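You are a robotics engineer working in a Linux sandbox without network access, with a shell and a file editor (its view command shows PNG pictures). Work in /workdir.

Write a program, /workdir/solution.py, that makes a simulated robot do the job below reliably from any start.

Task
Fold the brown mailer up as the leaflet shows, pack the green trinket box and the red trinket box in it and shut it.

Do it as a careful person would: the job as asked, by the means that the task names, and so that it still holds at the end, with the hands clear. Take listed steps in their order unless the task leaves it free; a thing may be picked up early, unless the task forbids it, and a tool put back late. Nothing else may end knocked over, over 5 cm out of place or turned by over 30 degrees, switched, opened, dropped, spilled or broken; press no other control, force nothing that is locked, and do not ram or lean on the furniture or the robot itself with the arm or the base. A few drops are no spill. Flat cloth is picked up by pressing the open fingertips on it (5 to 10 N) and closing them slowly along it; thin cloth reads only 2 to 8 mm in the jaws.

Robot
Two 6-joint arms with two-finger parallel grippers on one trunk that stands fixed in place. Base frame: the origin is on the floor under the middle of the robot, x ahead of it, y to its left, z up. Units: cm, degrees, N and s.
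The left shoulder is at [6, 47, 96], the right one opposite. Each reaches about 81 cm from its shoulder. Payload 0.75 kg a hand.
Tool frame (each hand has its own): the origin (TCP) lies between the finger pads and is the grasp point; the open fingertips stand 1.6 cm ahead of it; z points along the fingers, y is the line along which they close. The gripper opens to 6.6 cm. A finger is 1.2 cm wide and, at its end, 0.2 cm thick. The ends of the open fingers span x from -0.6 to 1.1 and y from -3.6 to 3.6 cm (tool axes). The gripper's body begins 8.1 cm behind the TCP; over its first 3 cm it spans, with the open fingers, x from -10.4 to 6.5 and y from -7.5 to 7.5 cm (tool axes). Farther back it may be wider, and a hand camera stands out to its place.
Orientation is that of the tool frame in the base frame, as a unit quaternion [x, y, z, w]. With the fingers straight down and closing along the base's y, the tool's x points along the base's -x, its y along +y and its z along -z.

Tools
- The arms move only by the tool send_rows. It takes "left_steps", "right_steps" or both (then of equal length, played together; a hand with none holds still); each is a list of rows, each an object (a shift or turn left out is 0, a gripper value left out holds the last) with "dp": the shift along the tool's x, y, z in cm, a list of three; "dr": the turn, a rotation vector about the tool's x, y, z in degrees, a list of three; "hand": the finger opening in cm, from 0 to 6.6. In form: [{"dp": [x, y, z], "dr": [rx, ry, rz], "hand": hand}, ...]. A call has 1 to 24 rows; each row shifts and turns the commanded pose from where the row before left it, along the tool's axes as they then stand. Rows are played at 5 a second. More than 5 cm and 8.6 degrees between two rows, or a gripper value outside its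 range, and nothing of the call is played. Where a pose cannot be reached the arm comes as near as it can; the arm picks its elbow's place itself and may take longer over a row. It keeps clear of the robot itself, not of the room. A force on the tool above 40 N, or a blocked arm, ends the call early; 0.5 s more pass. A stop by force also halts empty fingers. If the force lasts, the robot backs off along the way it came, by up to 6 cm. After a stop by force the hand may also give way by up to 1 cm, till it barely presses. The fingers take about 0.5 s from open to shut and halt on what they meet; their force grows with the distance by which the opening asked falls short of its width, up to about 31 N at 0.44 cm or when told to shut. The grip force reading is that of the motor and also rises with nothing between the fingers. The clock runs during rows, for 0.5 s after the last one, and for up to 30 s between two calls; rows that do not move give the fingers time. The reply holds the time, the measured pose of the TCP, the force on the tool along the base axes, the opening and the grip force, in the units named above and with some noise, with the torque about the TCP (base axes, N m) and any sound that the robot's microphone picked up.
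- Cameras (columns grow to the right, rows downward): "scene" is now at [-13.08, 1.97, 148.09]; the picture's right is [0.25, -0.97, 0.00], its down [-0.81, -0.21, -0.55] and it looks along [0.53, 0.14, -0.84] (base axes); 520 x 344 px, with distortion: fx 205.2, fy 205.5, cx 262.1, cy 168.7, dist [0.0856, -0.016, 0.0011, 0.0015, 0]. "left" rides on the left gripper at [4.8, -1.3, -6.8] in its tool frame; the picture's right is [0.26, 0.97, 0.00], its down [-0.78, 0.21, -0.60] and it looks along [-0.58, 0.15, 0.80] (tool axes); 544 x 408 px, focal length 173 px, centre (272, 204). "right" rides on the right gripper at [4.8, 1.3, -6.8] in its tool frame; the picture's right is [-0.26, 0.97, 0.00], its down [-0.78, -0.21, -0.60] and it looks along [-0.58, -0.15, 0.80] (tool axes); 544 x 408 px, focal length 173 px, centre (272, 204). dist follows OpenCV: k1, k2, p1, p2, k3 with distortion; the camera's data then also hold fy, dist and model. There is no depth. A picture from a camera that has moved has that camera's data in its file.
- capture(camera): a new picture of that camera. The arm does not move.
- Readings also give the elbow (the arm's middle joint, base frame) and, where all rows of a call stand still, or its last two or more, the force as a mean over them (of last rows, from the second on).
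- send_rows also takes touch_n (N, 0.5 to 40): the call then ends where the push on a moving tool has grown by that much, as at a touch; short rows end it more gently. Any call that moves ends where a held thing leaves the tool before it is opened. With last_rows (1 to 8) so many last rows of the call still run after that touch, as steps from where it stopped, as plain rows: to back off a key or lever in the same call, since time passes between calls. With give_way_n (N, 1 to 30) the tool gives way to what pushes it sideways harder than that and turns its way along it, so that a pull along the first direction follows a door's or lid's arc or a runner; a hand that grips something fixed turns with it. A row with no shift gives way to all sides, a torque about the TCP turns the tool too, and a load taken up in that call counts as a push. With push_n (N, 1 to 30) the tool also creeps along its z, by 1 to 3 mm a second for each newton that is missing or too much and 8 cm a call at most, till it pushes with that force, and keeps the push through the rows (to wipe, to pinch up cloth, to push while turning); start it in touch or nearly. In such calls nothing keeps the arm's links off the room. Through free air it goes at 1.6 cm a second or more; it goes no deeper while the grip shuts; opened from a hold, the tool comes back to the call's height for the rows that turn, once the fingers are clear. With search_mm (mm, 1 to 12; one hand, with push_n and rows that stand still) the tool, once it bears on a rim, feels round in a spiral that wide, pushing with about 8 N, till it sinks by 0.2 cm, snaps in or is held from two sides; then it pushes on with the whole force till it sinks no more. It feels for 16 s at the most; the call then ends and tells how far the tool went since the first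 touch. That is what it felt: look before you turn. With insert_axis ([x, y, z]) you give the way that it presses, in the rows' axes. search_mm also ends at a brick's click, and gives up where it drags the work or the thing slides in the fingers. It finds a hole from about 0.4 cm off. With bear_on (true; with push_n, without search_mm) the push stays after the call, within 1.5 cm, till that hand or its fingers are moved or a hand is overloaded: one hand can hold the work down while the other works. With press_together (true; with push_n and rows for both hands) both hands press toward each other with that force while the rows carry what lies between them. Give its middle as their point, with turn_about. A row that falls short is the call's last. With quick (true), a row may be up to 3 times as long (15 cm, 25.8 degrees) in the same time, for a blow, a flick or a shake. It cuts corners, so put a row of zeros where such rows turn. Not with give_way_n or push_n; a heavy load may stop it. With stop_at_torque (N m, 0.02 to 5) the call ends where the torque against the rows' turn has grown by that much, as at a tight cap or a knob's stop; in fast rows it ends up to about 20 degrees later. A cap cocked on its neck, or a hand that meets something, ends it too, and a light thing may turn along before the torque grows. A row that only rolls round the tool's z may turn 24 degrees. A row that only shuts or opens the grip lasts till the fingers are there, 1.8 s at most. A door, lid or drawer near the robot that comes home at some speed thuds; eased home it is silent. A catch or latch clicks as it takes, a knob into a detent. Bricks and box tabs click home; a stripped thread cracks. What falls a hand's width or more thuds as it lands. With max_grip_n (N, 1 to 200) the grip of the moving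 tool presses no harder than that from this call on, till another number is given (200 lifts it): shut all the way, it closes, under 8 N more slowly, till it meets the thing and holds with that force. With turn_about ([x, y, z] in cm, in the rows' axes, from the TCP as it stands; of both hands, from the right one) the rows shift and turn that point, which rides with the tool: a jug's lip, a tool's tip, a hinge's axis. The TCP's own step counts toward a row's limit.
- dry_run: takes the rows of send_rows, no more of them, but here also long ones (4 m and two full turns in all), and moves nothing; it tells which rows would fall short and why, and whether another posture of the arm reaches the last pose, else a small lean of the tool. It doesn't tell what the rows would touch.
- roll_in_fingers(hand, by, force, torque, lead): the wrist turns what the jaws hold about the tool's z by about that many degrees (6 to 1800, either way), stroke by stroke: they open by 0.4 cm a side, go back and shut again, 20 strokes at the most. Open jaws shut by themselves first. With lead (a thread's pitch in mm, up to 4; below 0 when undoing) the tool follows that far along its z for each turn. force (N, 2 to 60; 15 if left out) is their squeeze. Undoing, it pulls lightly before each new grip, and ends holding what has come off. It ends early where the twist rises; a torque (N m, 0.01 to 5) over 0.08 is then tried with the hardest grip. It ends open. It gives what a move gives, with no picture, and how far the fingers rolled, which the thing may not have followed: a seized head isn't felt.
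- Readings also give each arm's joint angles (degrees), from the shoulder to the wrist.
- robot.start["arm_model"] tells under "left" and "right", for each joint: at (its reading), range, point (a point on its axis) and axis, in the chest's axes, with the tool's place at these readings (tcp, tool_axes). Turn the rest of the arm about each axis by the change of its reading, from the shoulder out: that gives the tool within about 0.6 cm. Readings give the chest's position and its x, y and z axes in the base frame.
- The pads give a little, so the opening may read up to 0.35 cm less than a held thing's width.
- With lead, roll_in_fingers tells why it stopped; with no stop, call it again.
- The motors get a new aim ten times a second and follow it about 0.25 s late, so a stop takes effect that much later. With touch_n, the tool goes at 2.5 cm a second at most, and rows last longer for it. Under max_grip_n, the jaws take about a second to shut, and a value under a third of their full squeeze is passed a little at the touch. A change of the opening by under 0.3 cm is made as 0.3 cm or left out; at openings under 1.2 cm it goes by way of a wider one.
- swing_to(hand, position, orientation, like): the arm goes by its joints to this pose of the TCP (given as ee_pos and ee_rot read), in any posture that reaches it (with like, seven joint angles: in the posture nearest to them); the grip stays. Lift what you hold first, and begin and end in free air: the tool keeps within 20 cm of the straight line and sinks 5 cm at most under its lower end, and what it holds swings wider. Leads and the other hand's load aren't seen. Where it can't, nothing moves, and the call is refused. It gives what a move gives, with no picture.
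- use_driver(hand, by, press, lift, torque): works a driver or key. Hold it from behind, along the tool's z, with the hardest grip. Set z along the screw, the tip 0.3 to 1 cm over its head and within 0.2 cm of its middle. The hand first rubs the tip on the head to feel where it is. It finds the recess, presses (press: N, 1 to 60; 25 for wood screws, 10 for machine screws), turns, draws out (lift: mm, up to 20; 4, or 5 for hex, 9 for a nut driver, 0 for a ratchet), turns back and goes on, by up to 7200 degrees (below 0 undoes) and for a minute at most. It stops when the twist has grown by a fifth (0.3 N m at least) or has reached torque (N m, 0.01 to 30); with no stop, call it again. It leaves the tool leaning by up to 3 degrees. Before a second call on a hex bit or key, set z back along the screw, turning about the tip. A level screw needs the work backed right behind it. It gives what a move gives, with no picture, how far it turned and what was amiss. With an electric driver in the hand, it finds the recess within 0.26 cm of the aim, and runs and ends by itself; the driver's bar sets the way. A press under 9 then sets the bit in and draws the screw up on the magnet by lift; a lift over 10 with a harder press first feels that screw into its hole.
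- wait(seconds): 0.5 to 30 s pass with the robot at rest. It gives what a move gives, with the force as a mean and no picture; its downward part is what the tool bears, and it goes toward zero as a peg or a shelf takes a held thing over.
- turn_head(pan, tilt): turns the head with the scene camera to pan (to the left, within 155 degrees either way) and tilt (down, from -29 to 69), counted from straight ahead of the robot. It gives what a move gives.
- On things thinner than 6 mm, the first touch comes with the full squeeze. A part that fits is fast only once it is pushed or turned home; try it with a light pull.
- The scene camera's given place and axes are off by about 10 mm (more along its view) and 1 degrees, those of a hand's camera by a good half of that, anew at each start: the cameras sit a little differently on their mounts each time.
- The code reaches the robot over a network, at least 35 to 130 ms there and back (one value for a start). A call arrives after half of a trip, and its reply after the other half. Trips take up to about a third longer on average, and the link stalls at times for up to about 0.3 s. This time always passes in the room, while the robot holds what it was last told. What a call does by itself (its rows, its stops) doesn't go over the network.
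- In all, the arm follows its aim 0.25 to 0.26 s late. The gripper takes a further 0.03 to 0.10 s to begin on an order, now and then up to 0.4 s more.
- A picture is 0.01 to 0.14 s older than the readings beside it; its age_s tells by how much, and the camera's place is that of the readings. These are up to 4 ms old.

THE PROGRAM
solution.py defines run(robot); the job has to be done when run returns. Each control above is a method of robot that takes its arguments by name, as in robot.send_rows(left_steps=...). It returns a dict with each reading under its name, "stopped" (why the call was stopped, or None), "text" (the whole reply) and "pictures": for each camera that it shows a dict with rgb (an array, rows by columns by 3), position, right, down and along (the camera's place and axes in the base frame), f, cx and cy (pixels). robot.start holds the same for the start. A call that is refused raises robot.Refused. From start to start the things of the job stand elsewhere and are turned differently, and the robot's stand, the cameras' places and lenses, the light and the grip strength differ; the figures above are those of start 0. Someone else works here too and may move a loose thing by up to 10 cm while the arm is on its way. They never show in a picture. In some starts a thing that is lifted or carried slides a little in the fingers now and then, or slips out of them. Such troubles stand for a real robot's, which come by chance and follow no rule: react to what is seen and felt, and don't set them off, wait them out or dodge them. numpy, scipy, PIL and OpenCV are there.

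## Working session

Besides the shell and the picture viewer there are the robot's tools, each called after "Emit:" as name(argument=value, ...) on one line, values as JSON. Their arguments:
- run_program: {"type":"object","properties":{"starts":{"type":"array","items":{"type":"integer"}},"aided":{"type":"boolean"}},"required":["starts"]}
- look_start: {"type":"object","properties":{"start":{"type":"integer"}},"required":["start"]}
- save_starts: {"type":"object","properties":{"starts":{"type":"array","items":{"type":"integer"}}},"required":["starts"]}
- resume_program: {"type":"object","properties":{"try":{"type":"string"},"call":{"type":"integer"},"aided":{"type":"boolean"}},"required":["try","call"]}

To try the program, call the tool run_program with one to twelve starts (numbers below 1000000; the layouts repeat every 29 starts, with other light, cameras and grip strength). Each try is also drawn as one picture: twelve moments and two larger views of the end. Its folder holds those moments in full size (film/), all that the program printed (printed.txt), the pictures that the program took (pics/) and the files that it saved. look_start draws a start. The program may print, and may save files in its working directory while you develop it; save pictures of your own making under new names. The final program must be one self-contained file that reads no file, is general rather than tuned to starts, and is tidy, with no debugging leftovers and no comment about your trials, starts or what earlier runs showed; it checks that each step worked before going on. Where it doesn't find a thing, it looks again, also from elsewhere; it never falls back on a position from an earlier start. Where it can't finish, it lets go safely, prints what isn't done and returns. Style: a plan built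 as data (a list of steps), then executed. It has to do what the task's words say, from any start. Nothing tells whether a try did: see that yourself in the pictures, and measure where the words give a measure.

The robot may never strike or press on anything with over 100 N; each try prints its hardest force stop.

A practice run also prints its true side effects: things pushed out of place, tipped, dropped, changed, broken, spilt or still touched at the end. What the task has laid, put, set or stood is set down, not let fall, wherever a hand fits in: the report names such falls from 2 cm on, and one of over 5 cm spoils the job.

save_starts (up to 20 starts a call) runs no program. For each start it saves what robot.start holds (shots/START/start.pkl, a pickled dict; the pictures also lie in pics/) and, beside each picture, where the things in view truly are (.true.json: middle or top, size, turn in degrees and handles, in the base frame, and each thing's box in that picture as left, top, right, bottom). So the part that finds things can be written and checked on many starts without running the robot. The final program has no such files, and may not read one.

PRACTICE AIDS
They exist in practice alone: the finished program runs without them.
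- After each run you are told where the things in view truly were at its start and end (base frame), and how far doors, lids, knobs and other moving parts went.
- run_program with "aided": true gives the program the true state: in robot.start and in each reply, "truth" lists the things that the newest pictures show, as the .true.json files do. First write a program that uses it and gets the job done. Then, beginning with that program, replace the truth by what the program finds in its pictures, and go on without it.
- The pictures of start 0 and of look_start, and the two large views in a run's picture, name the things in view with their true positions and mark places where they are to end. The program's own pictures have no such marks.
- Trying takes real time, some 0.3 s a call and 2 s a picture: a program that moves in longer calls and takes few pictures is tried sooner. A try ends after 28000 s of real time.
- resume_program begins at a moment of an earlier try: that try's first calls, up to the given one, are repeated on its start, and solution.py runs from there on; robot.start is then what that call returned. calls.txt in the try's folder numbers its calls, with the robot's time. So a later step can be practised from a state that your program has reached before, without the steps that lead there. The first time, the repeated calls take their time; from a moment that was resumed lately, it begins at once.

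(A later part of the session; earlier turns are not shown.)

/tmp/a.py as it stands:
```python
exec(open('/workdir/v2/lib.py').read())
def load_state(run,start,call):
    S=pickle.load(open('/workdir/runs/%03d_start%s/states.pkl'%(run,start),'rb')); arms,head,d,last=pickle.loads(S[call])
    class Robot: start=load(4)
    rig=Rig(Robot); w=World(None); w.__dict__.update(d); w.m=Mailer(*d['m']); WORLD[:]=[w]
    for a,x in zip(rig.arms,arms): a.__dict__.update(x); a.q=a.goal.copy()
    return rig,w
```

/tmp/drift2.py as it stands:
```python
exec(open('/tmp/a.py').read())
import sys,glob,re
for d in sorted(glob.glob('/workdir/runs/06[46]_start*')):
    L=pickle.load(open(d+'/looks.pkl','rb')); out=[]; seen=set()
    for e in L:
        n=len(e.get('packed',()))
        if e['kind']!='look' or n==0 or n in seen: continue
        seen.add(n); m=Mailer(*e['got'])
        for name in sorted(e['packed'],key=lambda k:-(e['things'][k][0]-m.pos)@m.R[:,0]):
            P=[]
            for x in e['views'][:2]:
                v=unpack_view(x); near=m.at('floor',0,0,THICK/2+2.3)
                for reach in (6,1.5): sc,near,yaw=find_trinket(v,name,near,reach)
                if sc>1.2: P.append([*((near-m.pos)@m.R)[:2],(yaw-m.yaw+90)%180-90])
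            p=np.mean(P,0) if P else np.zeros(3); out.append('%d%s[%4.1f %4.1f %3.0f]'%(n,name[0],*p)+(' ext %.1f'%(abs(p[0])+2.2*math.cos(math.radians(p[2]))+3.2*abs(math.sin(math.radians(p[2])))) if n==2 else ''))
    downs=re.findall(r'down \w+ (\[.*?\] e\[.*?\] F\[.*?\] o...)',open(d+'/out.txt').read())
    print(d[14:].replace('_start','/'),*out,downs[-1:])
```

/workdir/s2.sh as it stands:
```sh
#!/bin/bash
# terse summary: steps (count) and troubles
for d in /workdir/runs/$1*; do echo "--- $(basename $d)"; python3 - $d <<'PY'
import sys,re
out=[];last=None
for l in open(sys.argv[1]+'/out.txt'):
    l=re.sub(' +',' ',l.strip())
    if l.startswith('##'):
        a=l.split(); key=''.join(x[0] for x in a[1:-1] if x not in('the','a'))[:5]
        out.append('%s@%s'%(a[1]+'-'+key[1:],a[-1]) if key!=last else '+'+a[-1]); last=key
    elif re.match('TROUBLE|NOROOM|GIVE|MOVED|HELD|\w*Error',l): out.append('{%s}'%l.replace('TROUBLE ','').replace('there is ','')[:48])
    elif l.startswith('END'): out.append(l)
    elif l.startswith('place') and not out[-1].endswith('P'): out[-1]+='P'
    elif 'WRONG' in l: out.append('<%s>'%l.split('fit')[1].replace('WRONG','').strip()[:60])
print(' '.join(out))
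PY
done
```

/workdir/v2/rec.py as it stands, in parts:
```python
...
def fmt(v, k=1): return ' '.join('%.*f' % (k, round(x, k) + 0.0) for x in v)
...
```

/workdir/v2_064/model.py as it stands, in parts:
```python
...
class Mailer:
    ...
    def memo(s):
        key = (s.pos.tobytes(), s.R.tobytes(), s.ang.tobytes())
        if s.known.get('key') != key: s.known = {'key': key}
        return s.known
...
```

```bash
cd /workdir; cp -r v2 v2_068
./s2.sh 068 2>/dev/null | cut -c1-420; sed -i 's/06\[46\]/068/' /tmp/drift2.py; python3 /tmp/drift2.py | cut -c1-150; grep -h "astray" runs/068_*/out.txt | awk '{printf "%.0f ", $NF}'
```

```text
--- 068_start70
draw-ba@56 lift-fwot@77P +103 raise-fw@141 lift-beah@184 crease-te@213 raise-bw@251 fold-rbei@298P +316 fold-rfei@353 fold-lfei@400 lift-rsfo@444 raise-row@476 roll-riwo@506 press-rwh@564 lift-lsfo@581 raise-low@621 roll-liwo@655 press-lwh@702 pack-ftb@718 pack-stb@754 fold-llw@793 fold-rlw@835 fold-tf@876 tuck-li@901 put-bb@943 END calls 964 real 2955 s cpu 252 s
--- 068_start71
draw-ba@54 lift-fwot@76P +104 raise-fw@142 lift-beah@182 crease-te@213 raise-bw@248 fold-rbei@287P +307 fold-rfei@340 fold-lfei@384 lift-rsfo@427 raise-row@464 roll-riwo@499 press-rwh@560 lift-lsfo@575 raise-low@608 roll-liwo@646 press-lwh@691 pack-ftb@708 pack-stb@744 fold-llw@780 fold-rlw@818 fold-tf@854 tuck-li@883 put-bb@927 END calls 947 real 2966 s cpu 251 s
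--- 068_start72
draw-ba@54 lift-fwot@74P +97 +137 raise-fw@175 lift-beah@220 crease-te@256 raise-bw@294 +335 fold-rbei@373P raise-bw@389 fold-rbei@426 fold-rfei@462 fold-lfei@503 lift-rsfo@546 raise-row@580 roll-riwo@622 press-rwh@683 lift-lsfo@697 raise-low@736 roll-liwo@770 press-lwh@815 pack-ftb@828 pack-stb@863 fold-llw@902 fold-rlw@943 fold-tf@982 tuck-li@1011 put-bb@1055 END calls 1078 real 3290 s cpu 285 s
--- 068_start73
draw-ba@54 lift-fwot@76P +106 +144 raise-fw@176 lift-beah@215 crease-te@252 raise-bw@290 fold-rbei@334P +355 fold-rfei@390 fold-lfei@433 lift-rsfo@475 raise-row@510 roll-riwo@543 press-rwh@599 lift-lsfo@617 raise-low@654 roll-liwo@687 press-lwh@728 pack-ftb@745 pack-stb@781 {stopped in row 4 (right hand): the held thing le} +802 fold-llw@839 fold-rlw@879 fold-tf@920 tuck-li@949 put-bb@991 END calls 1013 real 3165 s c
--- 068_start74
draw-ba@52 lift-fwot@74P +103 +138 raise-fw@172 lift-beah@211 crease-te@240 raise-bw@278 fold-rbei@322P +346 fold-rfei@378 fold-lfei@422 lift-rsfo@460 raise-row@494 roll-riwo@525 press-rwh@585 lift-lsfo@600 raise-low@634 roll-liwo@666 press-lwh@710 pack-ftb@727 pack-stb@760 fold-llw@791 fold-rlw@835 fold-tf@874 tuck-li@902 put-bb@947 END calls 969 real 2902 s cpu 274 s
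--- 068_start75
draw-ba@56 lift-fwot@77P +107 raise-fw@148 lift-beah@191 crease-te@220 raise-bw@261 fold-rbei@308P +330 fold-rfei@365 fold-lfei@406 lift-rsfo@451 raise-row@486 roll-riwo@513 press-rwh@578 lift-lsfo@596 raise-low@631 roll-liwo@663 press-lwh@708 pack-ftb@721 pack-stb@751 fold-llw@784 fold-rlw@823 fold-tf@862 tuck-li@892 put-bb@936 END calls 957 real 2886 s cpu 257 s
--- 068_start76
draw-ba@54 lift-fwot@74 +111 raise-fw@144 lift-beah@183 crease-te@212 raise-bw@248 fold-rbei@296P +317 fold-rfei@350 fold-lfei@389 lift-rsfo@430 fold-lfei@467 raise-row@506 roll-riwo@538 press-rwh@595 lift-lsfo@608 raise-low@643 roll-liwo@681 press-lwh@737 pack-ftb@751 pack-stb@787 fold-llw@819 fold-rlw@858 fold-tf@898 tuck-li@927 put-bb@970 END calls 993 real 3140 s cpu 267 s
--- 068_start77
draw-ba@51 lift-fwot@69P +104 +143 raise-fw@176 lift-beah@219 crease-te@254 raise-bw@295 fold-rbei@334P +352 fold-rfei@388 fold-lfei@429 lift-rsfo@469 raise-row@506 roll-riwo@547 press-rwh@608 lift-lsfo@621 raise-low@654 roll-liwo@688 press-lwh@739 pack-ftb@753P +773 pack-stb@805 fold-llw@841 fold-rlw@881 fold-tf@925 tuck-li@950 put-bb@995 END calls 1013 real 3168 s cpu 301 s
--- 068_start78
draw-ba@54 lift-fwot@77P +102 +138 raise-fw@175 lift-beah@217 crease-te@245 raise-bw@276 fold-rbei@315P +334 fold-rfei@370 fold-lfei@409 lift-rsfo@451 fold-lfei@485 raise-row@522 roll-riwo@561 press-rwh@617 lift-lsfo@631 raise-low@664 roll-liwo@694 press-lwh@736 pack-ftb@750 pack-stb@785 fold-llw@823 fold-rlw@861 fold-tf@899 tuck-li@925 put-bb@966 END calls 985 real 3029 s cpu 323 s
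--- 068_start79
draw-ba@53 lift-fwot@73 +107 raise-fw@146 lift-beah@190 crease-te@222 raise-bw@261 fold-rbei@301P +324 fold-rfei@360 fold-lfei@407 lift-rsfo@446 raise-row@483 roll-riwo@522 press-rwh@583 lift-lsfo@599 raise-low@634 roll-liwo@667 press-lwh@710 pack-ftb@727 pack-stb@758 fold-llw@796 fold-rlw@839 fold-tf@880 tuck-li@907 put-bb@950 END calls 972 real 2947 s cpu 269 s
--- 068_start80
draw-ba@53 lift-fwot@77P +106 raise-fw@144 lift-beah@190 crease-te@222 raise-bw@256 fold-rbei@298P +316 fold-rfei@350 fold-lfei@391 lift-rsfo@430 fold-lfei@464 raise-row@499 roll-riwo@537 press-rwh@597 lift-lsfo@612 raise-low@648 roll-liwo@682 press-lwh@728 pack-ftb@742 pack-stb@780 fold-llw@813 fold-rlw@853 fold-tf@894 tuck-li@918 put-bb@961 END calls 983 real 3141 s cpu 265 s
--- 068_start81
draw-ba@58 lift-fwot@79P +111 raise-fw@145 lift-beah@187 crease-te@220 raise-bw@256 +305 fold-rbei@348P +369 fold-rfei@402 fold-lfei@441 lift-rsfo@481 raise-row@518 roll-riwo@560 press-rwh@616 lift-lsfo@631 raise-low@667 roll-liwo@704 press-lwh@749 pack-ftb@764 pack-stb@799 {stopped in row 4 (right hand): the held thing le} +821 fold-llw@858 fold-rlw@895 fold-tf@934 tuck-li@962 put-bb@1017 END calls 1037 real 3043 s 
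068/70 1r[ 3.4  0.1  -1] 2r[ 3.3  0.0  -1] ext 5.6 2g[-2.8  0.0  -3] ext 5.2 ['[-3.0 0.7 1.7] e[-1 0 2] F[-2 1 4] o4.2']
068/71 1g[ 3.2 -0.1   0] 2g[ 3.2 -0.1  -0] ext 5.4 2r[-2.9  0.1   2] ext 5.2 ['[-2.8 0.6 1.4] e[1 -1 -1] F[-1 0 3] o4.2']
068/72 1r[ 3.4  0.0  -0] 2r[ 3.3  0.1  -0] ext 5.5 2g[-3.2  0.2  -1] ext 5.5 ['[-2.8 0.7 1.7] e[-1 0 2] F[5 -3 8] o4.3']
068/73 1g[ 3.3  0.7  -3] 2g[ 3.2  0.8  -3] ext 5.5 2r[-2.8  0.2  -3] ext 5.2 ['[-2.8 0.7 1.5] e[0 0 0] F[0 -1 6] o4.2']
068/74 1g[ 3.4  0.4  -2] 2g[ 3.4  0.4  -2] ext 5.6 2r[-2.8  0.1  -1] ext 5.1 ['[-2.8 0.6 1.4] e[0 -1 -1] F[4 -7 5] o4.2']
068/75 1g[ 3.3  0.3  -2] 2g[ 3.3  0.3  -2] ext 5.6 2r[-3.0  0.3  -1] ext 5.3 ['[-2.9 0.7 1.5] e[0 0 1] F[-1 0 10] o4.2']
068/76 1g[ 3.5  0.3   1] 2g[ 3.9  0.3   0] ext 6.1 2r[-2.8  0.5   2] ext 5.1 ['[-2.4 0.8 1.4] e[1 1 -1] F[2 -3 2] o4.7']
068/77 1r[ 3.0  0.6  -6] 2r[ 2.9  0.5  -8] ext 5.5 2g[-3.5  0.2  -1] ext 5.8 ['[-3.4 0.8 1.5] e[0 1 1] F[0 1 8] o4.3']
068/78 1r[ 3.3  0.2  -1] 2r[ 3.2  0.2  -2] ext 5.5 2g[-3.1  0.4   1] ext 5.4 ['[-3.1 0.7 1.5] e[-2 0 0] F[0 -1 5] o4.2']
068/79 1r[ 3.3  0.3  -0] 2r[ 3.3  0.4  -1] ext 5.5 2g[-3.0  0.4  -1] ext 5.3 ['[-2.9 0.8 1.8] e[-1 1 2] F[6 -6 7] o4.3']
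068/80 1r[ 3.5  0.0   5] 2r[ 3.5  0.0   5] ext 5.9 2g[-2.9 -0.0   8] ext 5.5 ['[-2.8 0.8 1.4] e[0 2 -1] F[0 -2 6] o4.6']
068/81 1r[ 3.3  0.2  -4] 2r[ 3.2  0.3  -5] ext 5.6 2g[-3.3  0.2   2] ext 5.6 ['[-3.2 0.7 1.7] e[-1 0 2] F[5 -5 9] o4.3']
0 0 0 0 0 -3 0 0 0 0 3 0 0 0 -3 0 3 0 0 0 0 0 -3 3 
```

View /workdir/runs/068_start72/film.png

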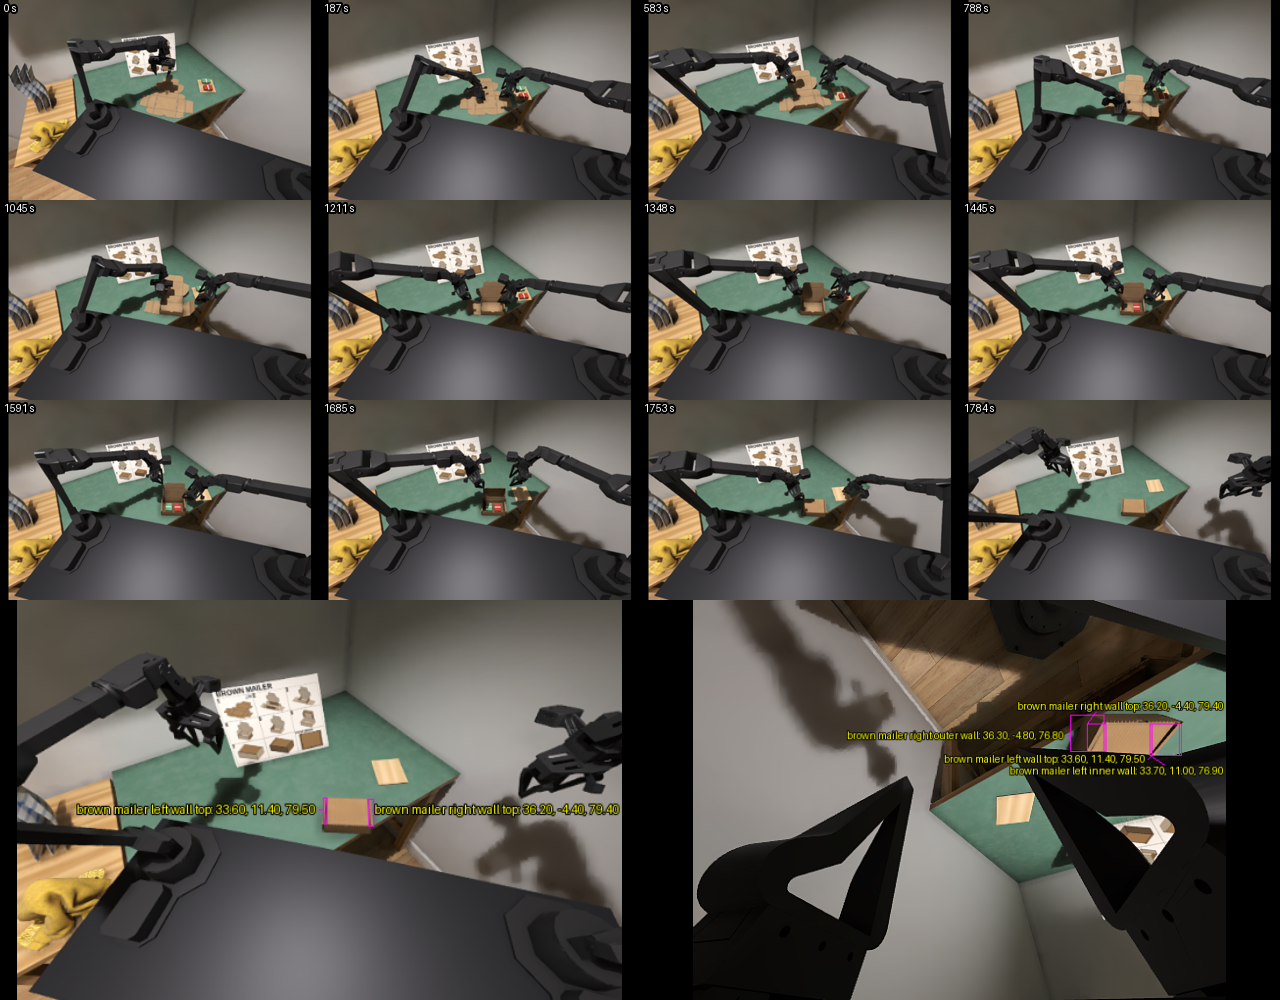

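```bash
cd /workdir; for s in 73 81; do awk '/## pack the second/{f=1} /## fold the left lid/{f=0} f' runs/068_start$s/out.txt | cut -c1-130 | grep -v "^    board"; done; awk '/## tuck the lid/{f=1} /## put the/{f=0} f' runs/068_start81/out.txt | grep -v "^    f x" | cut -c1-150
```

```text
## pack the second trinket box 781
    trinket red 1.91 [49.6 -18.3 75.7] 119
  plan right cost 2.0 gap 0.30 z[0.1 0.3 -1.0] x[0.2 0.9 0.3] 
    trinket red 1.89 [49.6 -18.3 75.7] 117
    grip r793 [22.4 0.7 1.6] e[1 1 0] F[0 3 1] o4.5 g19 
STOP stopped in row 4 (right hand): the held thing left the tool; the commanded pose  []
  TROUBLE stopped in row 4 (right hand): the held thing left the tool; the commanded pose is now the measured one
  => F=90 B=90 lfe=90 lbe=90 lo=90 lt=90 li=90 rfe=90 rbe=90 ro=90 rt=90 ri=90 |38.7 1.2 -61 [242, 206, 171]
    trinket green 1.80 [41.0 -1.4 75.4] 117
    trinket green 1.79 [40.8 -1.2 75.4] 115
## pack the second trinket box 802
    trinket red 1.91 [49.5 -18.4 75.7] 112
  plan right cost 1.3 gap 0.48 z[0.0 0.3 -1.0] x[0.1 1.0 0.3] 
    trinket red 1.90 [49.6 -18.3 75.7] 112
    grip r813 [22.2 0.7 1.7] e[-1 1 1] F[-1 -2 2] o4.2 g18 
    over r820 [-2.7 -1.1 8.6] e[1 -3 -1] F[0 0 -3] o4.2 g18 
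    down r827 [-2.8 0.7 1.5] e[0 0 0] F[0 -1 6] o4.2 g19 
    trinket red 1.90 [37.5 3.9 75.4] 117
  => F=90 B=90 lfe=90 lbe=90 lo=90 lt=90 li=90 rfe=90 rbe=90 ro=90 rt=90 ri=90 |38.7 1.2 -61 [250, 211, 162]
    trinket green 1.80 [41.0 -1.4 75.4] 115
    trinket green 1.81 [40.8 -1.0 75.4] 115
    trinket red 1.72 [37.7 3.6 75.4] 115
    trinket red 1.75 [37.4 4.0 75.4] 117
## pack the second trinket box 799
    trinket green 1.69 [57.0 -17.7 75.7] 158
  plan right cost 4.8 gap 0.15 z[0.3 0.1 -0.9] x[0.9 -0.4 0.3] 
    trinket green 1.54 [57.3 -17.8 75.7] 162
    grip r811 [24.3 14.3 1.7] e[-1 -1 1] F[-2 4 0] o4.6 g19 
STOP stopped in row 4 (right hand): the held thing left the tool; the commanded pose  []
  TROUBLE stopped in row 4 (right hand): the held thing left the tool; the commanded pose is now the measured one
  => F=90 B=90 lfe=90 lbe=90 lo=90 lt=90 li=90 rfe=90 rbe=90 ro=90 rt=90 ri=90 |37.8 2.5 -77 [209, 271, 134]
    trinket red 1.86 [38.8 -0.6 75.4] 97
    trinket red 1.86 [38.7 -0.5 75.4] 99
## pack the second trinket box 821
    trinket green 1.66 [54.8 -20.6 75.7] 171
  plan right cost 1.2 gap 0.51 z[0.3 0.0 -1.0] x[0.9 -0.4 0.3] 
    trinket green 1.59 [54.7 -20.5 75.7] 171
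    grip r837 [26.3 11.4 1.8] e[-1 1 2] F[-4 8 0] o4.3 g19 
    over r844 [-3.2 -0.8 8.8] e[-1 0 1] F[1 -1 -2] o4.3 g18 
    down r847 [-3.2 0.7 1.7] e[-1 0 2] F[5 -5 9] o4.3 g19 
    trinket green 1.55 [37.1 5.4 75.4] 107
  => F=90 B=90 lfe=90 lbe=90 lo=90 lt=90 li=90 rfe=90 rbe=90 ro=90 rt=90 ri=90 |37.9 2.5 -77 [205, 283, 137]
    trinket green 1.81 [37.4 5.6 75.4] 104
    trinket green 1.80 [37.3 5.9 75.4] 104
    trinket red 1.87 [38.8 -0.7 75.4] 97
    trinket red 1.87 [38.8 -0.4 75.4] 99
## tuck the lid in 962
  plan left cost 0.2 gap 1.00 z[0.3 -0.2 -0.9] x[-0.9 -0.1 -0.3] 
STOP stopped in row 2 (left hand): the held thing left the tool; the commanded pose i []
    glance L=20 T=111 |40.6 3.2 -75 [96, 111, 140]
    seen L 20 T 111
STOP stopped in row 2 (left hand): the held thing left the tool; the commanded pose i []
STOP stopped in row 2 (left hand): the held thing left the tool; the commanded pose i []
    glance L=42 T=119 |40.1 2.5 -75 [90, 116, 119]
    seen L 42 T 119
    press l1010 [0.1 -5.1 5.5] e[1 1 -1] F[2 1 4] o6.2 g0 
  => F=90 B=90 L=92 T=84 lfe=90 lbe=90 lo=90 lt=90 li=90 lw=90 rfe=90 rbe=90 ro=90 rt=90 ri=90 rw=90 |39.6 2.2 -74 [225, 266, 187]
```

```bash
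mkdir -p /workdir/fmt; cd /workdir/fmt; cat > pretty.py <<'EOF'
"""AST pretty printer with line wrapping."""
import ast, functools, textwrap
WIDTH = 120
class Doc:
    def __init__(s, kind, parts, open='', close='', weight=0.0):
        s.kind, s.parts, s.open, s.close, s.weight = kind, parts, open, close, weight
        s.flat = open + (' ' if kind != 'seq' else '').join(map(flat, parts)) + close; s.memo = {}
def flat(d): return d if isinstance(d, str) else d.flat
def seq(*parts):
    out = []
    for p in parts: out += p.parts if isinstance(p, Doc) and p.kind == 'seq' else [p]
    return Doc('seq', out)
def bracket(open, items, close, weight=0.0, last=''): return Doc('bracket', [seq(x, ',' if i < len(items) - 1 else last) for i, x in enumerate(items)], open, close, weight)
def chain(items, weight=0.0): return Doc('chain', items, weight=weight)
def paren(d): return Doc('bracket', d.parts, '(', ')', d.weight) if isinstance(d, Doc) and d.kind == 'chain' else Doc('bracket', [d], '(', ')')
def end(col, text): return len(text) - text.rfind('\n') - 1 if '\n' in text else col + len(text)
def over(col): return 100 * max(0, col - WIDTH)
def lay(d, col, indent, trail, free, depth=0):
    """(cost, text). indent: of the line we are on; free: inside brackets."""
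    if isinstance(d, str) or col + len(d.flat) + trail <= WIDTH: return over(col + len(flat(d)) + trail), flat(d)
    return broken(d, col, indent, trail, free, depth)
def broken(d, col, indent, trail, free, depth):
    key = col, indent, trail, free, depth
    if key in d.memo: return d.memo[key]
    options = [(over(col + len(d.flat) + trail), d.flat)]
    if d.kind == 'seq':
        for i, p in enumerate(d.parts):
            if isinstance(p, str): continue
            head = ''.join(map(flat, d.parts[:i])); rest = Doc('seq', d.parts[i + 1:])
            if col + len(head) > WIDTH: break
            for keep in {len(rest.flat) + trail, next((n + 1 for n, c in enumerate(rest.flat) if c in '(['), len(rest.flat) + trail)}:
                c1, t1 = broken(p, col + len(head), indent, keep, free, depth); at = end(col, head + t1)
                line = t1.rsplit('\n', 1)[-1]; c2, t2 = lay(rest, at, len(line) - len(line.lstrip()) if '\n' in t1 else indent, trail, free, depth)
                options.append((c1 + c2 + 0.15 * (len(rest.flat) > 3) + 0.6 * ('\n' in t1 and '\n' in t2), head + t1 + t2))
    elif d.kind == 'chain':
        if free: options.append(fill(d, col, col, indent, trail, True, depth))
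        else: options.append(broken(Doc('seq', [x for p in d.parts for x in (' ', *seq(p).parts)][1:]), col, indent, trail, False, depth))
    elif d.parts:
        at = col + len(d.open); c, t = fill(d, at, at, indent, trail + len(d.close), True, depth); options.append((c + max(0, at - 56) / 14, d.open + t + d.close))
        at = indent + 4 + HEADER[0] * (depth == 0); c, t = fill(d, at, at, at, trail + len(d.close), True, depth)
        if col > at + 4: options.append((c + 1.45 + 0.35 * depth, d.open + '\n' + ' ' * at + t + d.close))
    d.memo[key] = best = min(options, key=lambda o: o[0])
    return best
HEADER = [0]
def fill(d, col, margin, indent, trail, free, depth):
    best = None
    for each in (False, True) if 1 < len(d.parts) < 7 else (False,):
        cost, text, at, line_indent, must = 0.02 * each, '', col, indent, False
        for i, p in enumerate(d.parts):
            keep = trail if i == len(d.parts) - 1 else 0
            if i:
                if not must and not each and at + 1 + len(flat(p)) + keep <= WIDTH: text += ' '; at += 1
                else:
                    if not must and not each and keep == trail and i == len(d.parts) - 1 and at < 66 and margin + len(flat(p)) + keep > WIDTH:
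                        c, t = lay(p, at + 1, line_indent, keep, True, depth + 1)
                        if not best or cost + c + 0.3 < best[0]: best = cost + c + 0.3, text + ' ' + t
                    text += '\n' + ' ' * margin; at = line_indent = margin; cost += 1 + 0.35 * depth + d.weight
            c, t = lay(p, at, max(line_indent, margin - 4) if len(d.parts) > 1 else line_indent, keep, True, depth + (len(d.parts) > 1)); cost += c; text += t; at = end(at, t); must = '\n' in t
        if not best or cost < best[0] - 1e-9 or (each and d.weight < 0 and cost < best[0] + 0.05): best = cost, text
    return best
BIN = {ast.BitOr: ('|', 7), ast.BitXor: ('^', 8), ast.BitAnd: ('&', 9), ast.LShift: ('<<', 10), ast.RShift: ('>>', 10), ast.Add: ('+', 11), ast.Sub: ('-', 11), ast.Mult: ('*', 12), ast.Div: ('/', 12),
       ast.FloorDiv: ('//', 12), ast.Mod: ('%', 12), ast.MatMult: ('@', 12), ast.Pow: ('**', 14)}
CMP = {ast.Eq: '==', ast.NotEq: '!=', ast.Lt: '<', ast.LtE: '<=', ast.Gt: '>', ast.GtE: '>=', ast.Is: 'is', ast.IsNot: 'is not', ast.In: 'in', ast.NotIn: 'not in'}
def expr(n, least=1):
    d, level = raw(n); return paren(d) if level < least else d
def bare(n):
    """A tuple without its brackets."""
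    if isinstance(n, ast.Tuple) and len(n.elts) > 1: return chain([seq(expr(x), ',' * (i < len(n.elts) - 1)) for i, x in enumerate(n.elts)], -0.05)
    return expr(n)
def clauses(gens):
    return [x for g in gens for x in (seq('for ', bare(g.target), ' in ', expr(g.iter, 3)), *(seq('if ', expr(c, 3)) for c in g.ifs))]
def params(a):
    plain = a.posonlyargs + a.args; defaults = [None] * (len(plain) - len(a.defaults)) + a.defaults
    one = lambda p, d: p.arg if d is None else seq(p.arg + '=', expr(d))
    return ([one(p, d) for p, d in zip(plain, defaults)] + (['*' + a.vararg.arg] if a.vararg else ['*'] * bool(a.kwonlyargs)) + [one(p, d) for p, d in zip(a.kwonlyargs, a.kw_defaults)] + (['**' + a.kwarg.arg] if a.kwarg else []))
def raw(n):
    t = type(n)
    if t is ast.Name: return n.id, 20
    if t is ast.Constant: return getattr(n, 'spelt', None) or ('...' if n.value is ... else repr(n.value)), 20
    if t is ast.JoinedStr: return ast.unparse(n), 20
    if t is ast.Attribute: return seq(expr(n.value, 16), '.' + n.attr), 16
    if t is ast.Starred: return seq('*', expr(n.value, 7)), 20
    if t is ast.Subscript:
        s = n.slice; return seq(expr(n.value, 16), bracket('[', [expr(x) for x in (s.elts if isinstance(s, ast.Tuple) and len(s.elts) > 1 else [s])], ']', 0 if ast.unparse(n.value) in ('np.r_', 'np.c_') else 2.0)), 16
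    if t is ast.Slice: return seq(*([expr(n.lower)] if n.lower else []), ':', *([expr(n.upper)] if n.upper else []), *([':', expr(n.step)] if n.step else [])), 20
    if t is ast.Call:
        if len(n.args) == 1 and not n.keywords and isinstance(n.args[0], ast.GeneratorExp): return seq(expr(n.func, 16), expr(n.args[0])), 16
        return seq(expr(n.func, 16), bracket('(', [expr(x) for x in n.args] + [seq(k.arg + '=' if k.arg else '**', expr(k.value)) for k in n.keywords], ')', 0.1)), 16
    if t is ast.Tuple: return bracket('(', [expr(x) for x in n.elts], ')', last=',' * (len(n.elts) == 1)), 20
    if t is ast.List: return bracket('[', [expr(x) for x in n.elts], ']'), 20
    if t is ast.Set: return bracket('{', [expr(x) for x in n.elts], '}'), 20
    if t is ast.Dict: return bracket('{', [seq('**', expr(v, 7)) if k is None else seq(expr(k), ': ', expr(v)) for k, v in zip(n.keys, n.values)], '}'), 20
    if t in (ast.ListComp, ast.SetComp, ast.GeneratorExp, ast.DictComp):
        o, c = {ast.ListComp: '[]', ast.GeneratorExp: '()'}.get(t, '{}')
        return Doc('bracket', [seq(expr(n.key), ': ', expr(n.value)) if t is ast.DictComp else expr(n.elt)] + clauses(n.generators), o, c, -0.15), 20
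    if t is ast.Lambda:
        ps = params(n.args); return seq('lambda' + ' ' * bool(ps) + ', '.join(map(flat, ps)) + ': ', expr(n.body)), 1
    if t is ast.IfExp: return chain([expr(n.body, 3), seq('if ', expr(n.test, 3)), seq('else ', expr(n.orelse, 1))]), 2
    if t is ast.BoolOp:
        word, level = ('or', 3) if isinstance(n.op, ast.Or) else ('and', 4)
        return chain([seq(word + ' ' if i else '', expr(x, 5)) for i, x in enumerate(n.values)]), level
    if t is ast.UnaryOp:
        if isinstance(n.op, ast.Not): return seq('not ', expr(n.operand, 5)), 5
        return seq({ast.USub: '-', ast.UAdd: '+', ast.Invert: '~'}[type(n.op)], expr(n.operand, 13)), 13
    if t is ast.Compare: return chain([expr(n.left, 7)] + [seq(CMP[type(o)] + ' ', expr(x, 7)) for o, x in zip(n.ops, n.comparators)], 0.3), 6
    if t is ast.BinOp:
        sign, level = BIN[type(n.op)]
        if level == 14: return seq(expr(n.left, 15), ' ** ', expr(n.right, 13)), 14
        items = []
        while isinstance(n, ast.BinOp) and BIN[type(n.op)][1] == level: items.insert(0, seq(BIN[type(n.op)][0] + ' ', expr(n.right, level + 1))); n = n.left
        return chain([expr(n, level)] + items, 0.1 + 0.15 * (level == 12)), level
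    if t is ast.Yield: return (seq('yield ', bare(n.value)) if n.value else 'yield'), 0
    if t is ast.YieldFrom: return seq('yield from ', expr(n.value)), 0
    if t is ast.NamedExpr: return seq(expr(n.target), ' := ', expr(n.value)), 0
    raise TypeError(t)
def line(indent, head, d='', tail='', header=False):
    HEADER[0] = 4 * header; col = indent + len(head); options = [lay(d, col, indent, len(tail), False)]
    if isinstance(d, Doc) and d.kind == 'chain' and head and col + len(d.flat) + len(tail) > WIDTH:
        c, t = lay(paren(d), col, indent, len(tail), False); options.append((c - 0.1, t))
    return (' ' * indent + head + min(options, key=lambda o: o[0])[1] + tail).split('\n')
def docstring(text, indent):
    pad = ' ' * indent
    if len(pad + text) + 6 <= WIDTH and '\n' not in text: return [f'{pad}"""{text}"""']
    paragraphs = [' '.join(p.split()) for p in text.strip().split('\n\n')]
    if len(paragraphs) == 1 and '. ' in paragraphs[0]:
        first, rest = paragraphs[0].split('. ', 1)
        if len(pad + first) + 4 <= WIDTH: paragraphs = [first + '.', rest]
    out = []
    for i, p in enumerate(paragraphs): out += [''] * bool(i) + textwrap.wrap('"""' * (not i) + p, WIDTH, initial_indent=pad, subsequent_indent=pad)
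    return out + [pad + '"""']
def is_doc(n): return isinstance(n, ast.Expr) and isinstance(n.value, ast.Constant) and isinstance(n.value.value, str)
def block(body, indent, top=False):
    out = []; definition = (ast.FunctionDef, ast.ClassDef)
    for i, n in enumerate(body):
        notes = getattr(n, 'notes', []); before = body[i - 1] if i else None; section = any(x.startswith('---') for x in notes)
        if i:
            if isinstance(n, definition) or isinstance(before, definition) or section: out += [''] * (2 if top else 0 if is_doc(before) and not getattr(n, 'method', 0) else 1)
            elif top and (notes or getattr(n, 'gap', 0) or is_doc(before)): out.append('')
        for x in notes:
            if x.startswith('---'): out += [('# ' + x + ' ').ljust(WIDTH, '-'), ''] + [''] * (isinstance(n, definition) and len(notes) == 1)
            else: out += textwrap.wrap(x, WIDTH, initial_indent=' ' * indent + '# ', subsequent_indent=' ' * indent + '# ')
        out += statement(n, indent)
    return out
def statement(n, indent):
    t = type(n); pad = ' ' * indent; inner = lambda body: block(body, indent + 4)
    if is_doc(n): return docstring(n.value.value, indent)
    if t is ast.Expr:
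        v = n.value
        if isinstance(v, ast.Yield): return line(indent, 'yield ', bare(v.value))
        return line(indent, '', expr(v, 0))
    if t is ast.Assign:
        head = ''.join(flat(bare(x)) + ' = ' for x in n.targets); unpack = isinstance(n.targets[0], ast.Tuple)
        if getattr(n, 'one_each', 0): return [pad + head + '['] + [x for e in n.value.elts for x in line(indent + 4, '', expr(e), ',')] + [pad + ']']
        return line(indent, head, bare(n.value) if unpack or indent else expr(n.value))
    if t is ast.AugAssign: return line(indent, flat(expr(n.target)) + ' ' + BIN[type(n.op)][0] + '= ', expr(n.value))
    if t is ast.Return:
        if getattr(n, 'one_each', 0): return [pad + 'return ['] + [x for e in n.value.elts for x in line(indent + 4, '', expr(e), ',')] + [pad + ']']
        return line(indent, 'return ', bare(n.value)) if n.value else [pad + 'return']
    if t is ast.Raise: return line(indent, 'raise ', expr(n.exc), ' from ' + flat(expr(n.cause)) if n.cause else '') if n.exc else [pad + 'raise']
    if t in (ast.Pass, ast.Break, ast.Continue, ast.Nonlocal, ast.Global, ast.ImportFrom, ast.Delete): return [pad + ast.unparse(n)]
    if t is ast.Import: return [pad + ast.unparse(n)]
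    if t is ast.If:
        out = line(indent, 'if ', expr(n.test), ':', True) + inner(n.body)
        while len(n.orelse) == 1 and isinstance(n.orelse[0], ast.If): n = n.orelse[0]; out += line(indent, 'elif ', expr(n.test), ':', True) + inner(n.body)
        return out + ([pad + 'else:'] + inner(n.orelse) if n.orelse else [])
    if t in (ast.For, ast.While):
        head = line(indent, 'for ' + flat(bare(n.target)) + ' in ', expr(n.iter), ':', True) if t is ast.For else line(indent, 'while ', expr(n.test), ':', True)
        return head + inner(n.body) + ([pad + 'else:'] + inner(n.orelse) if n.orelse else [])
    if t is ast.With: return [pad + 'with ' + ', '.join(map(ast.unparse, n.items)) + ':'] + inner(n.body)
    if t is ast.Try:
        out = [pad + 'try:'] + inner(n.body)
        for h in n.handlers: out += [pad + 'except' + (' ' + flat(expr(h.type)) if h.type else '') + (' as ' + h.name if h.name else '') + ':'] + inner(h.body)
        return out + ([pad + 'else:'] + inner(n.orelse) if n.orelse else []) + ([pad + 'finally:'] + inner(n.finalbody) if n.finalbody else [])
    deco = [pad + '@' + flat(expr(d)) for d in n.decorator_list]
    if t is ast.FunctionDef: return deco + line(indent, 'def ' + n.name, bracket('(', params(n.args), ')'), ':', True) + inner(n.body)
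    if t is ast.ClassDef:
        for x in n.body: x.method = 1
        return deco + [pad + 'class ' + n.name + ('(' + ', '.join(flat(expr(b)) for b in n.bases) + ')' if n.bases else '') + ':'] + inner(n.body)
    raise TypeError(t)
def source(tree): return '\n'.join(block(tree.body, 0, True)) + '\n'
EOF
cd /workdir; cat v2/base.py v2/kin.py; sed -n 60,200p v2/model.py
```

```text
import collections
import contextlib
import copy
import functools
import heapq
import itertools
import math
import re
import numpy as np
import cv2
from scipy.spatial.distance import cdist
from scipy.spatial.transform import Rotation as Rot

def unit(v):
    v = np.asarray(v, float); return v / np.linalg.norm(v)
def frame(z, y=None, x=None):
    z = unit(z)
    if y is not None:
        y = unit(np.asarray(y, float) - z * np.dot(y, z)); x = np.cross(y, z)
    else:
        x = unit(np.asarray(x, float) - z * np.dot(x, z)); y = np.cross(z, x)
    return np.column_stack([x, y, z])
def rv(R): return np.degrees(cv2.Rodrigues(np.ascontiguousarray(R))[0].ravel()) if 0 < np.trace(R) < 2.999 else Rot.from_matrix(R).as_rotvec(degrees=True)
def rot(v): return cv2.Rodrigues(np.radians(np.asarray(v, float)))[0]
def Rz(a): return rot([0, 0, a])
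def ortho(M):
    u, _, vt = np.linalg.svd(M); return u @ vt
def sind(a): return math.sin(math.radians(a))
def cosd(a): return math.cos(math.radians(a))
UP = np.array([0, 0, 1.0])
CAM_R = {'left': ortho(np.array([[0.26, 0.97, 0], [-0.78, 0.21, -0.6], [-0.58, 0.15, 0.8]]).T),
         'right': ortho(np.array([[-0.26, 0.97, 0], [-0.78, -0.21, -0.6], [-0.58, -0.15, 0.8]]).T)}
CAM_P = {'left': np.array([4.8, -1.3, -6.8]), 'right': np.array([4.8, 1.3, -6.8])}
SH = {'left': np.array([6, 47, 96.]), 'right': np.array([6, -47, 96.])}

SIGN = {'left': -1.0, 'right': 1.0}
R_TOOL = np.array([[0, 0, 1.], [0, 1, 0], [-1, 0, 0]])
UPPER, BEND, FORE, HAND = 30.594, 11.31, 30.0, 19.97
def _r(ax, a):
    c, s = math.cos(math.radians(a)), math.sin(math.radians(a))
    if ax == 0: return np.array([[1, 0, 0], [0, c, -s], [0, s, c]])
    if ax == 1: return np.array([[c, 0, s], [0, 1, 0], [-s, 0, c]])
    return np.array([[c, -s, 0], [s, c, 0], [0, 0, 1]])
def chain(h, q):
    s = SIGN[h]; A = _r(2, s * q[0]); B = A @ _r(1, q[1] + BEND); C = A @ _r(1, q[1] + q[2] - 90)
    D = C @ _r(0, s * q[3]); E = D @ _r(1, q[4]); F = E @ _r(0, s * q[5])
    el = SH[h] + UPPER * B[:, 2]; wr = el + FORE * C[:, 0]; p = wr + HAND * E[:, 0]
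    axes = np.array([s * A[:, 2], A[:, 1], A[:, 1], s * C[:, 0], D[:, 1], s * E[:, 0]])
    return p, F @ R_TOOL, axes, np.array([SH[h], SH[h], el, wr, wr, wr])
def ik(h, p, R):
    s = SIGN[h]; w = np.asarray(p) - HAND * R[:, 2] - SH[h]; r = math.hypot(w[0], w[1]); d = math.hypot(r, w[2])
    c = (d * d - UPPER ** 2 - FORE ** 2) / (2 * UPPER * FORE)
    if abs(c) > 1: return None
    e = math.acos(c); a = math.atan2(r, w[2]) - math.atan2(FORE * math.sin(e), UPPER + FORE * math.cos(e))
    head = math.degrees(math.atan2(w[1], w[0])); q1 = math.degrees(a) - BEND; q2 = math.degrees(e) + BEND
    W = (_r(2, head) @ _r(1, q1 + q2 - 90)).T @ R @ R_TOOL.T
    return np.array([s * head, q1, q2, s * math.degrees(math.atan2(W[1, 0], -W[2, 0])), math.degrees(math.acos(max(-1, min(1, W[0, 0])))), s * math.degrees(math.atan2(W[0, 1], W[0, 2]))])
def joints(rep, h):
    j = rep[h + '_joint angles']; return np.array(j[:2] + j[3:], float)
        key = (s.pos.tobytes(), s.R.tobytes(), s.ang.tobytes())
        if s.known.get('key') != key: s.known = {'key': key}
        return s.known
    def frames(s):
        """For each panel: its turn and shift from the flat blank, and its crease's axis and a point on that."""
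        if 'frames' in s.memo(): return s.known['frames']
        n = len(NAMES); R = np.zeros((n, 3, 3)); t = np.zeros((n, 3)); ax = np.zeros((n, 3)); pv = np.zeros((n, 3))
        R[0], t[0] = s.R, s.pos
        for k in range(1, n):
            parent, p, a, _ = PANELS[NAMES[k]]; j = IDX[parent]; p = np.array([*p, 0.0]); a = np.array([*a, 0.0])
            R[k] = R[j] @ (_r(0, a[0] * s.ang[k]) if a[0] else _r(1, a[1] * s.ang[k]))
            pv[k] = R[j] @ p + t[j]; t[k] = pv[k] - R[k] @ p; ax[k] = R[j] @ a
        s.known['frames'] = R, t, ax, pv
        return R, t, ax, pv
    def at(s, name, x, y, z=0.0):
        R, t, _, _ = s.frames(); return R[IDX[name]] @ [x, y, z] + t[IDX[name]]
    def axes(s, name): return s.frames()[0][IDX[name]]
    def placed(s, x, y, yaw): return Mailer([x, y, s.pos[2]], Rz(yaw), s.ang)

def cast(frames, eye, rays):
    """Depth and number of the first panel that each ray meets."""
    R, t = frames[:2]; o = np.einsum('kji,kj->ki', R, eye - t); d = np.einsum('kji,nj->kni', R, rays)
    z = -o[:, None, 2] / np.where(abs(d[..., 2]) < 1e-9, 1e-9, d[..., 2])
    u = np.clip((o[:, None, :2] + d[..., :2] * z[..., None] + [21, 13]) * 20 + 0.5, 0, 839).astype(int)
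    z = np.where((LABELS[u[..., 1], u[..., 0]] == np.arange(len(R))[:, None]) & (z > 0), z, np.inf)
    return z.min(0), z.argmin(0)
```

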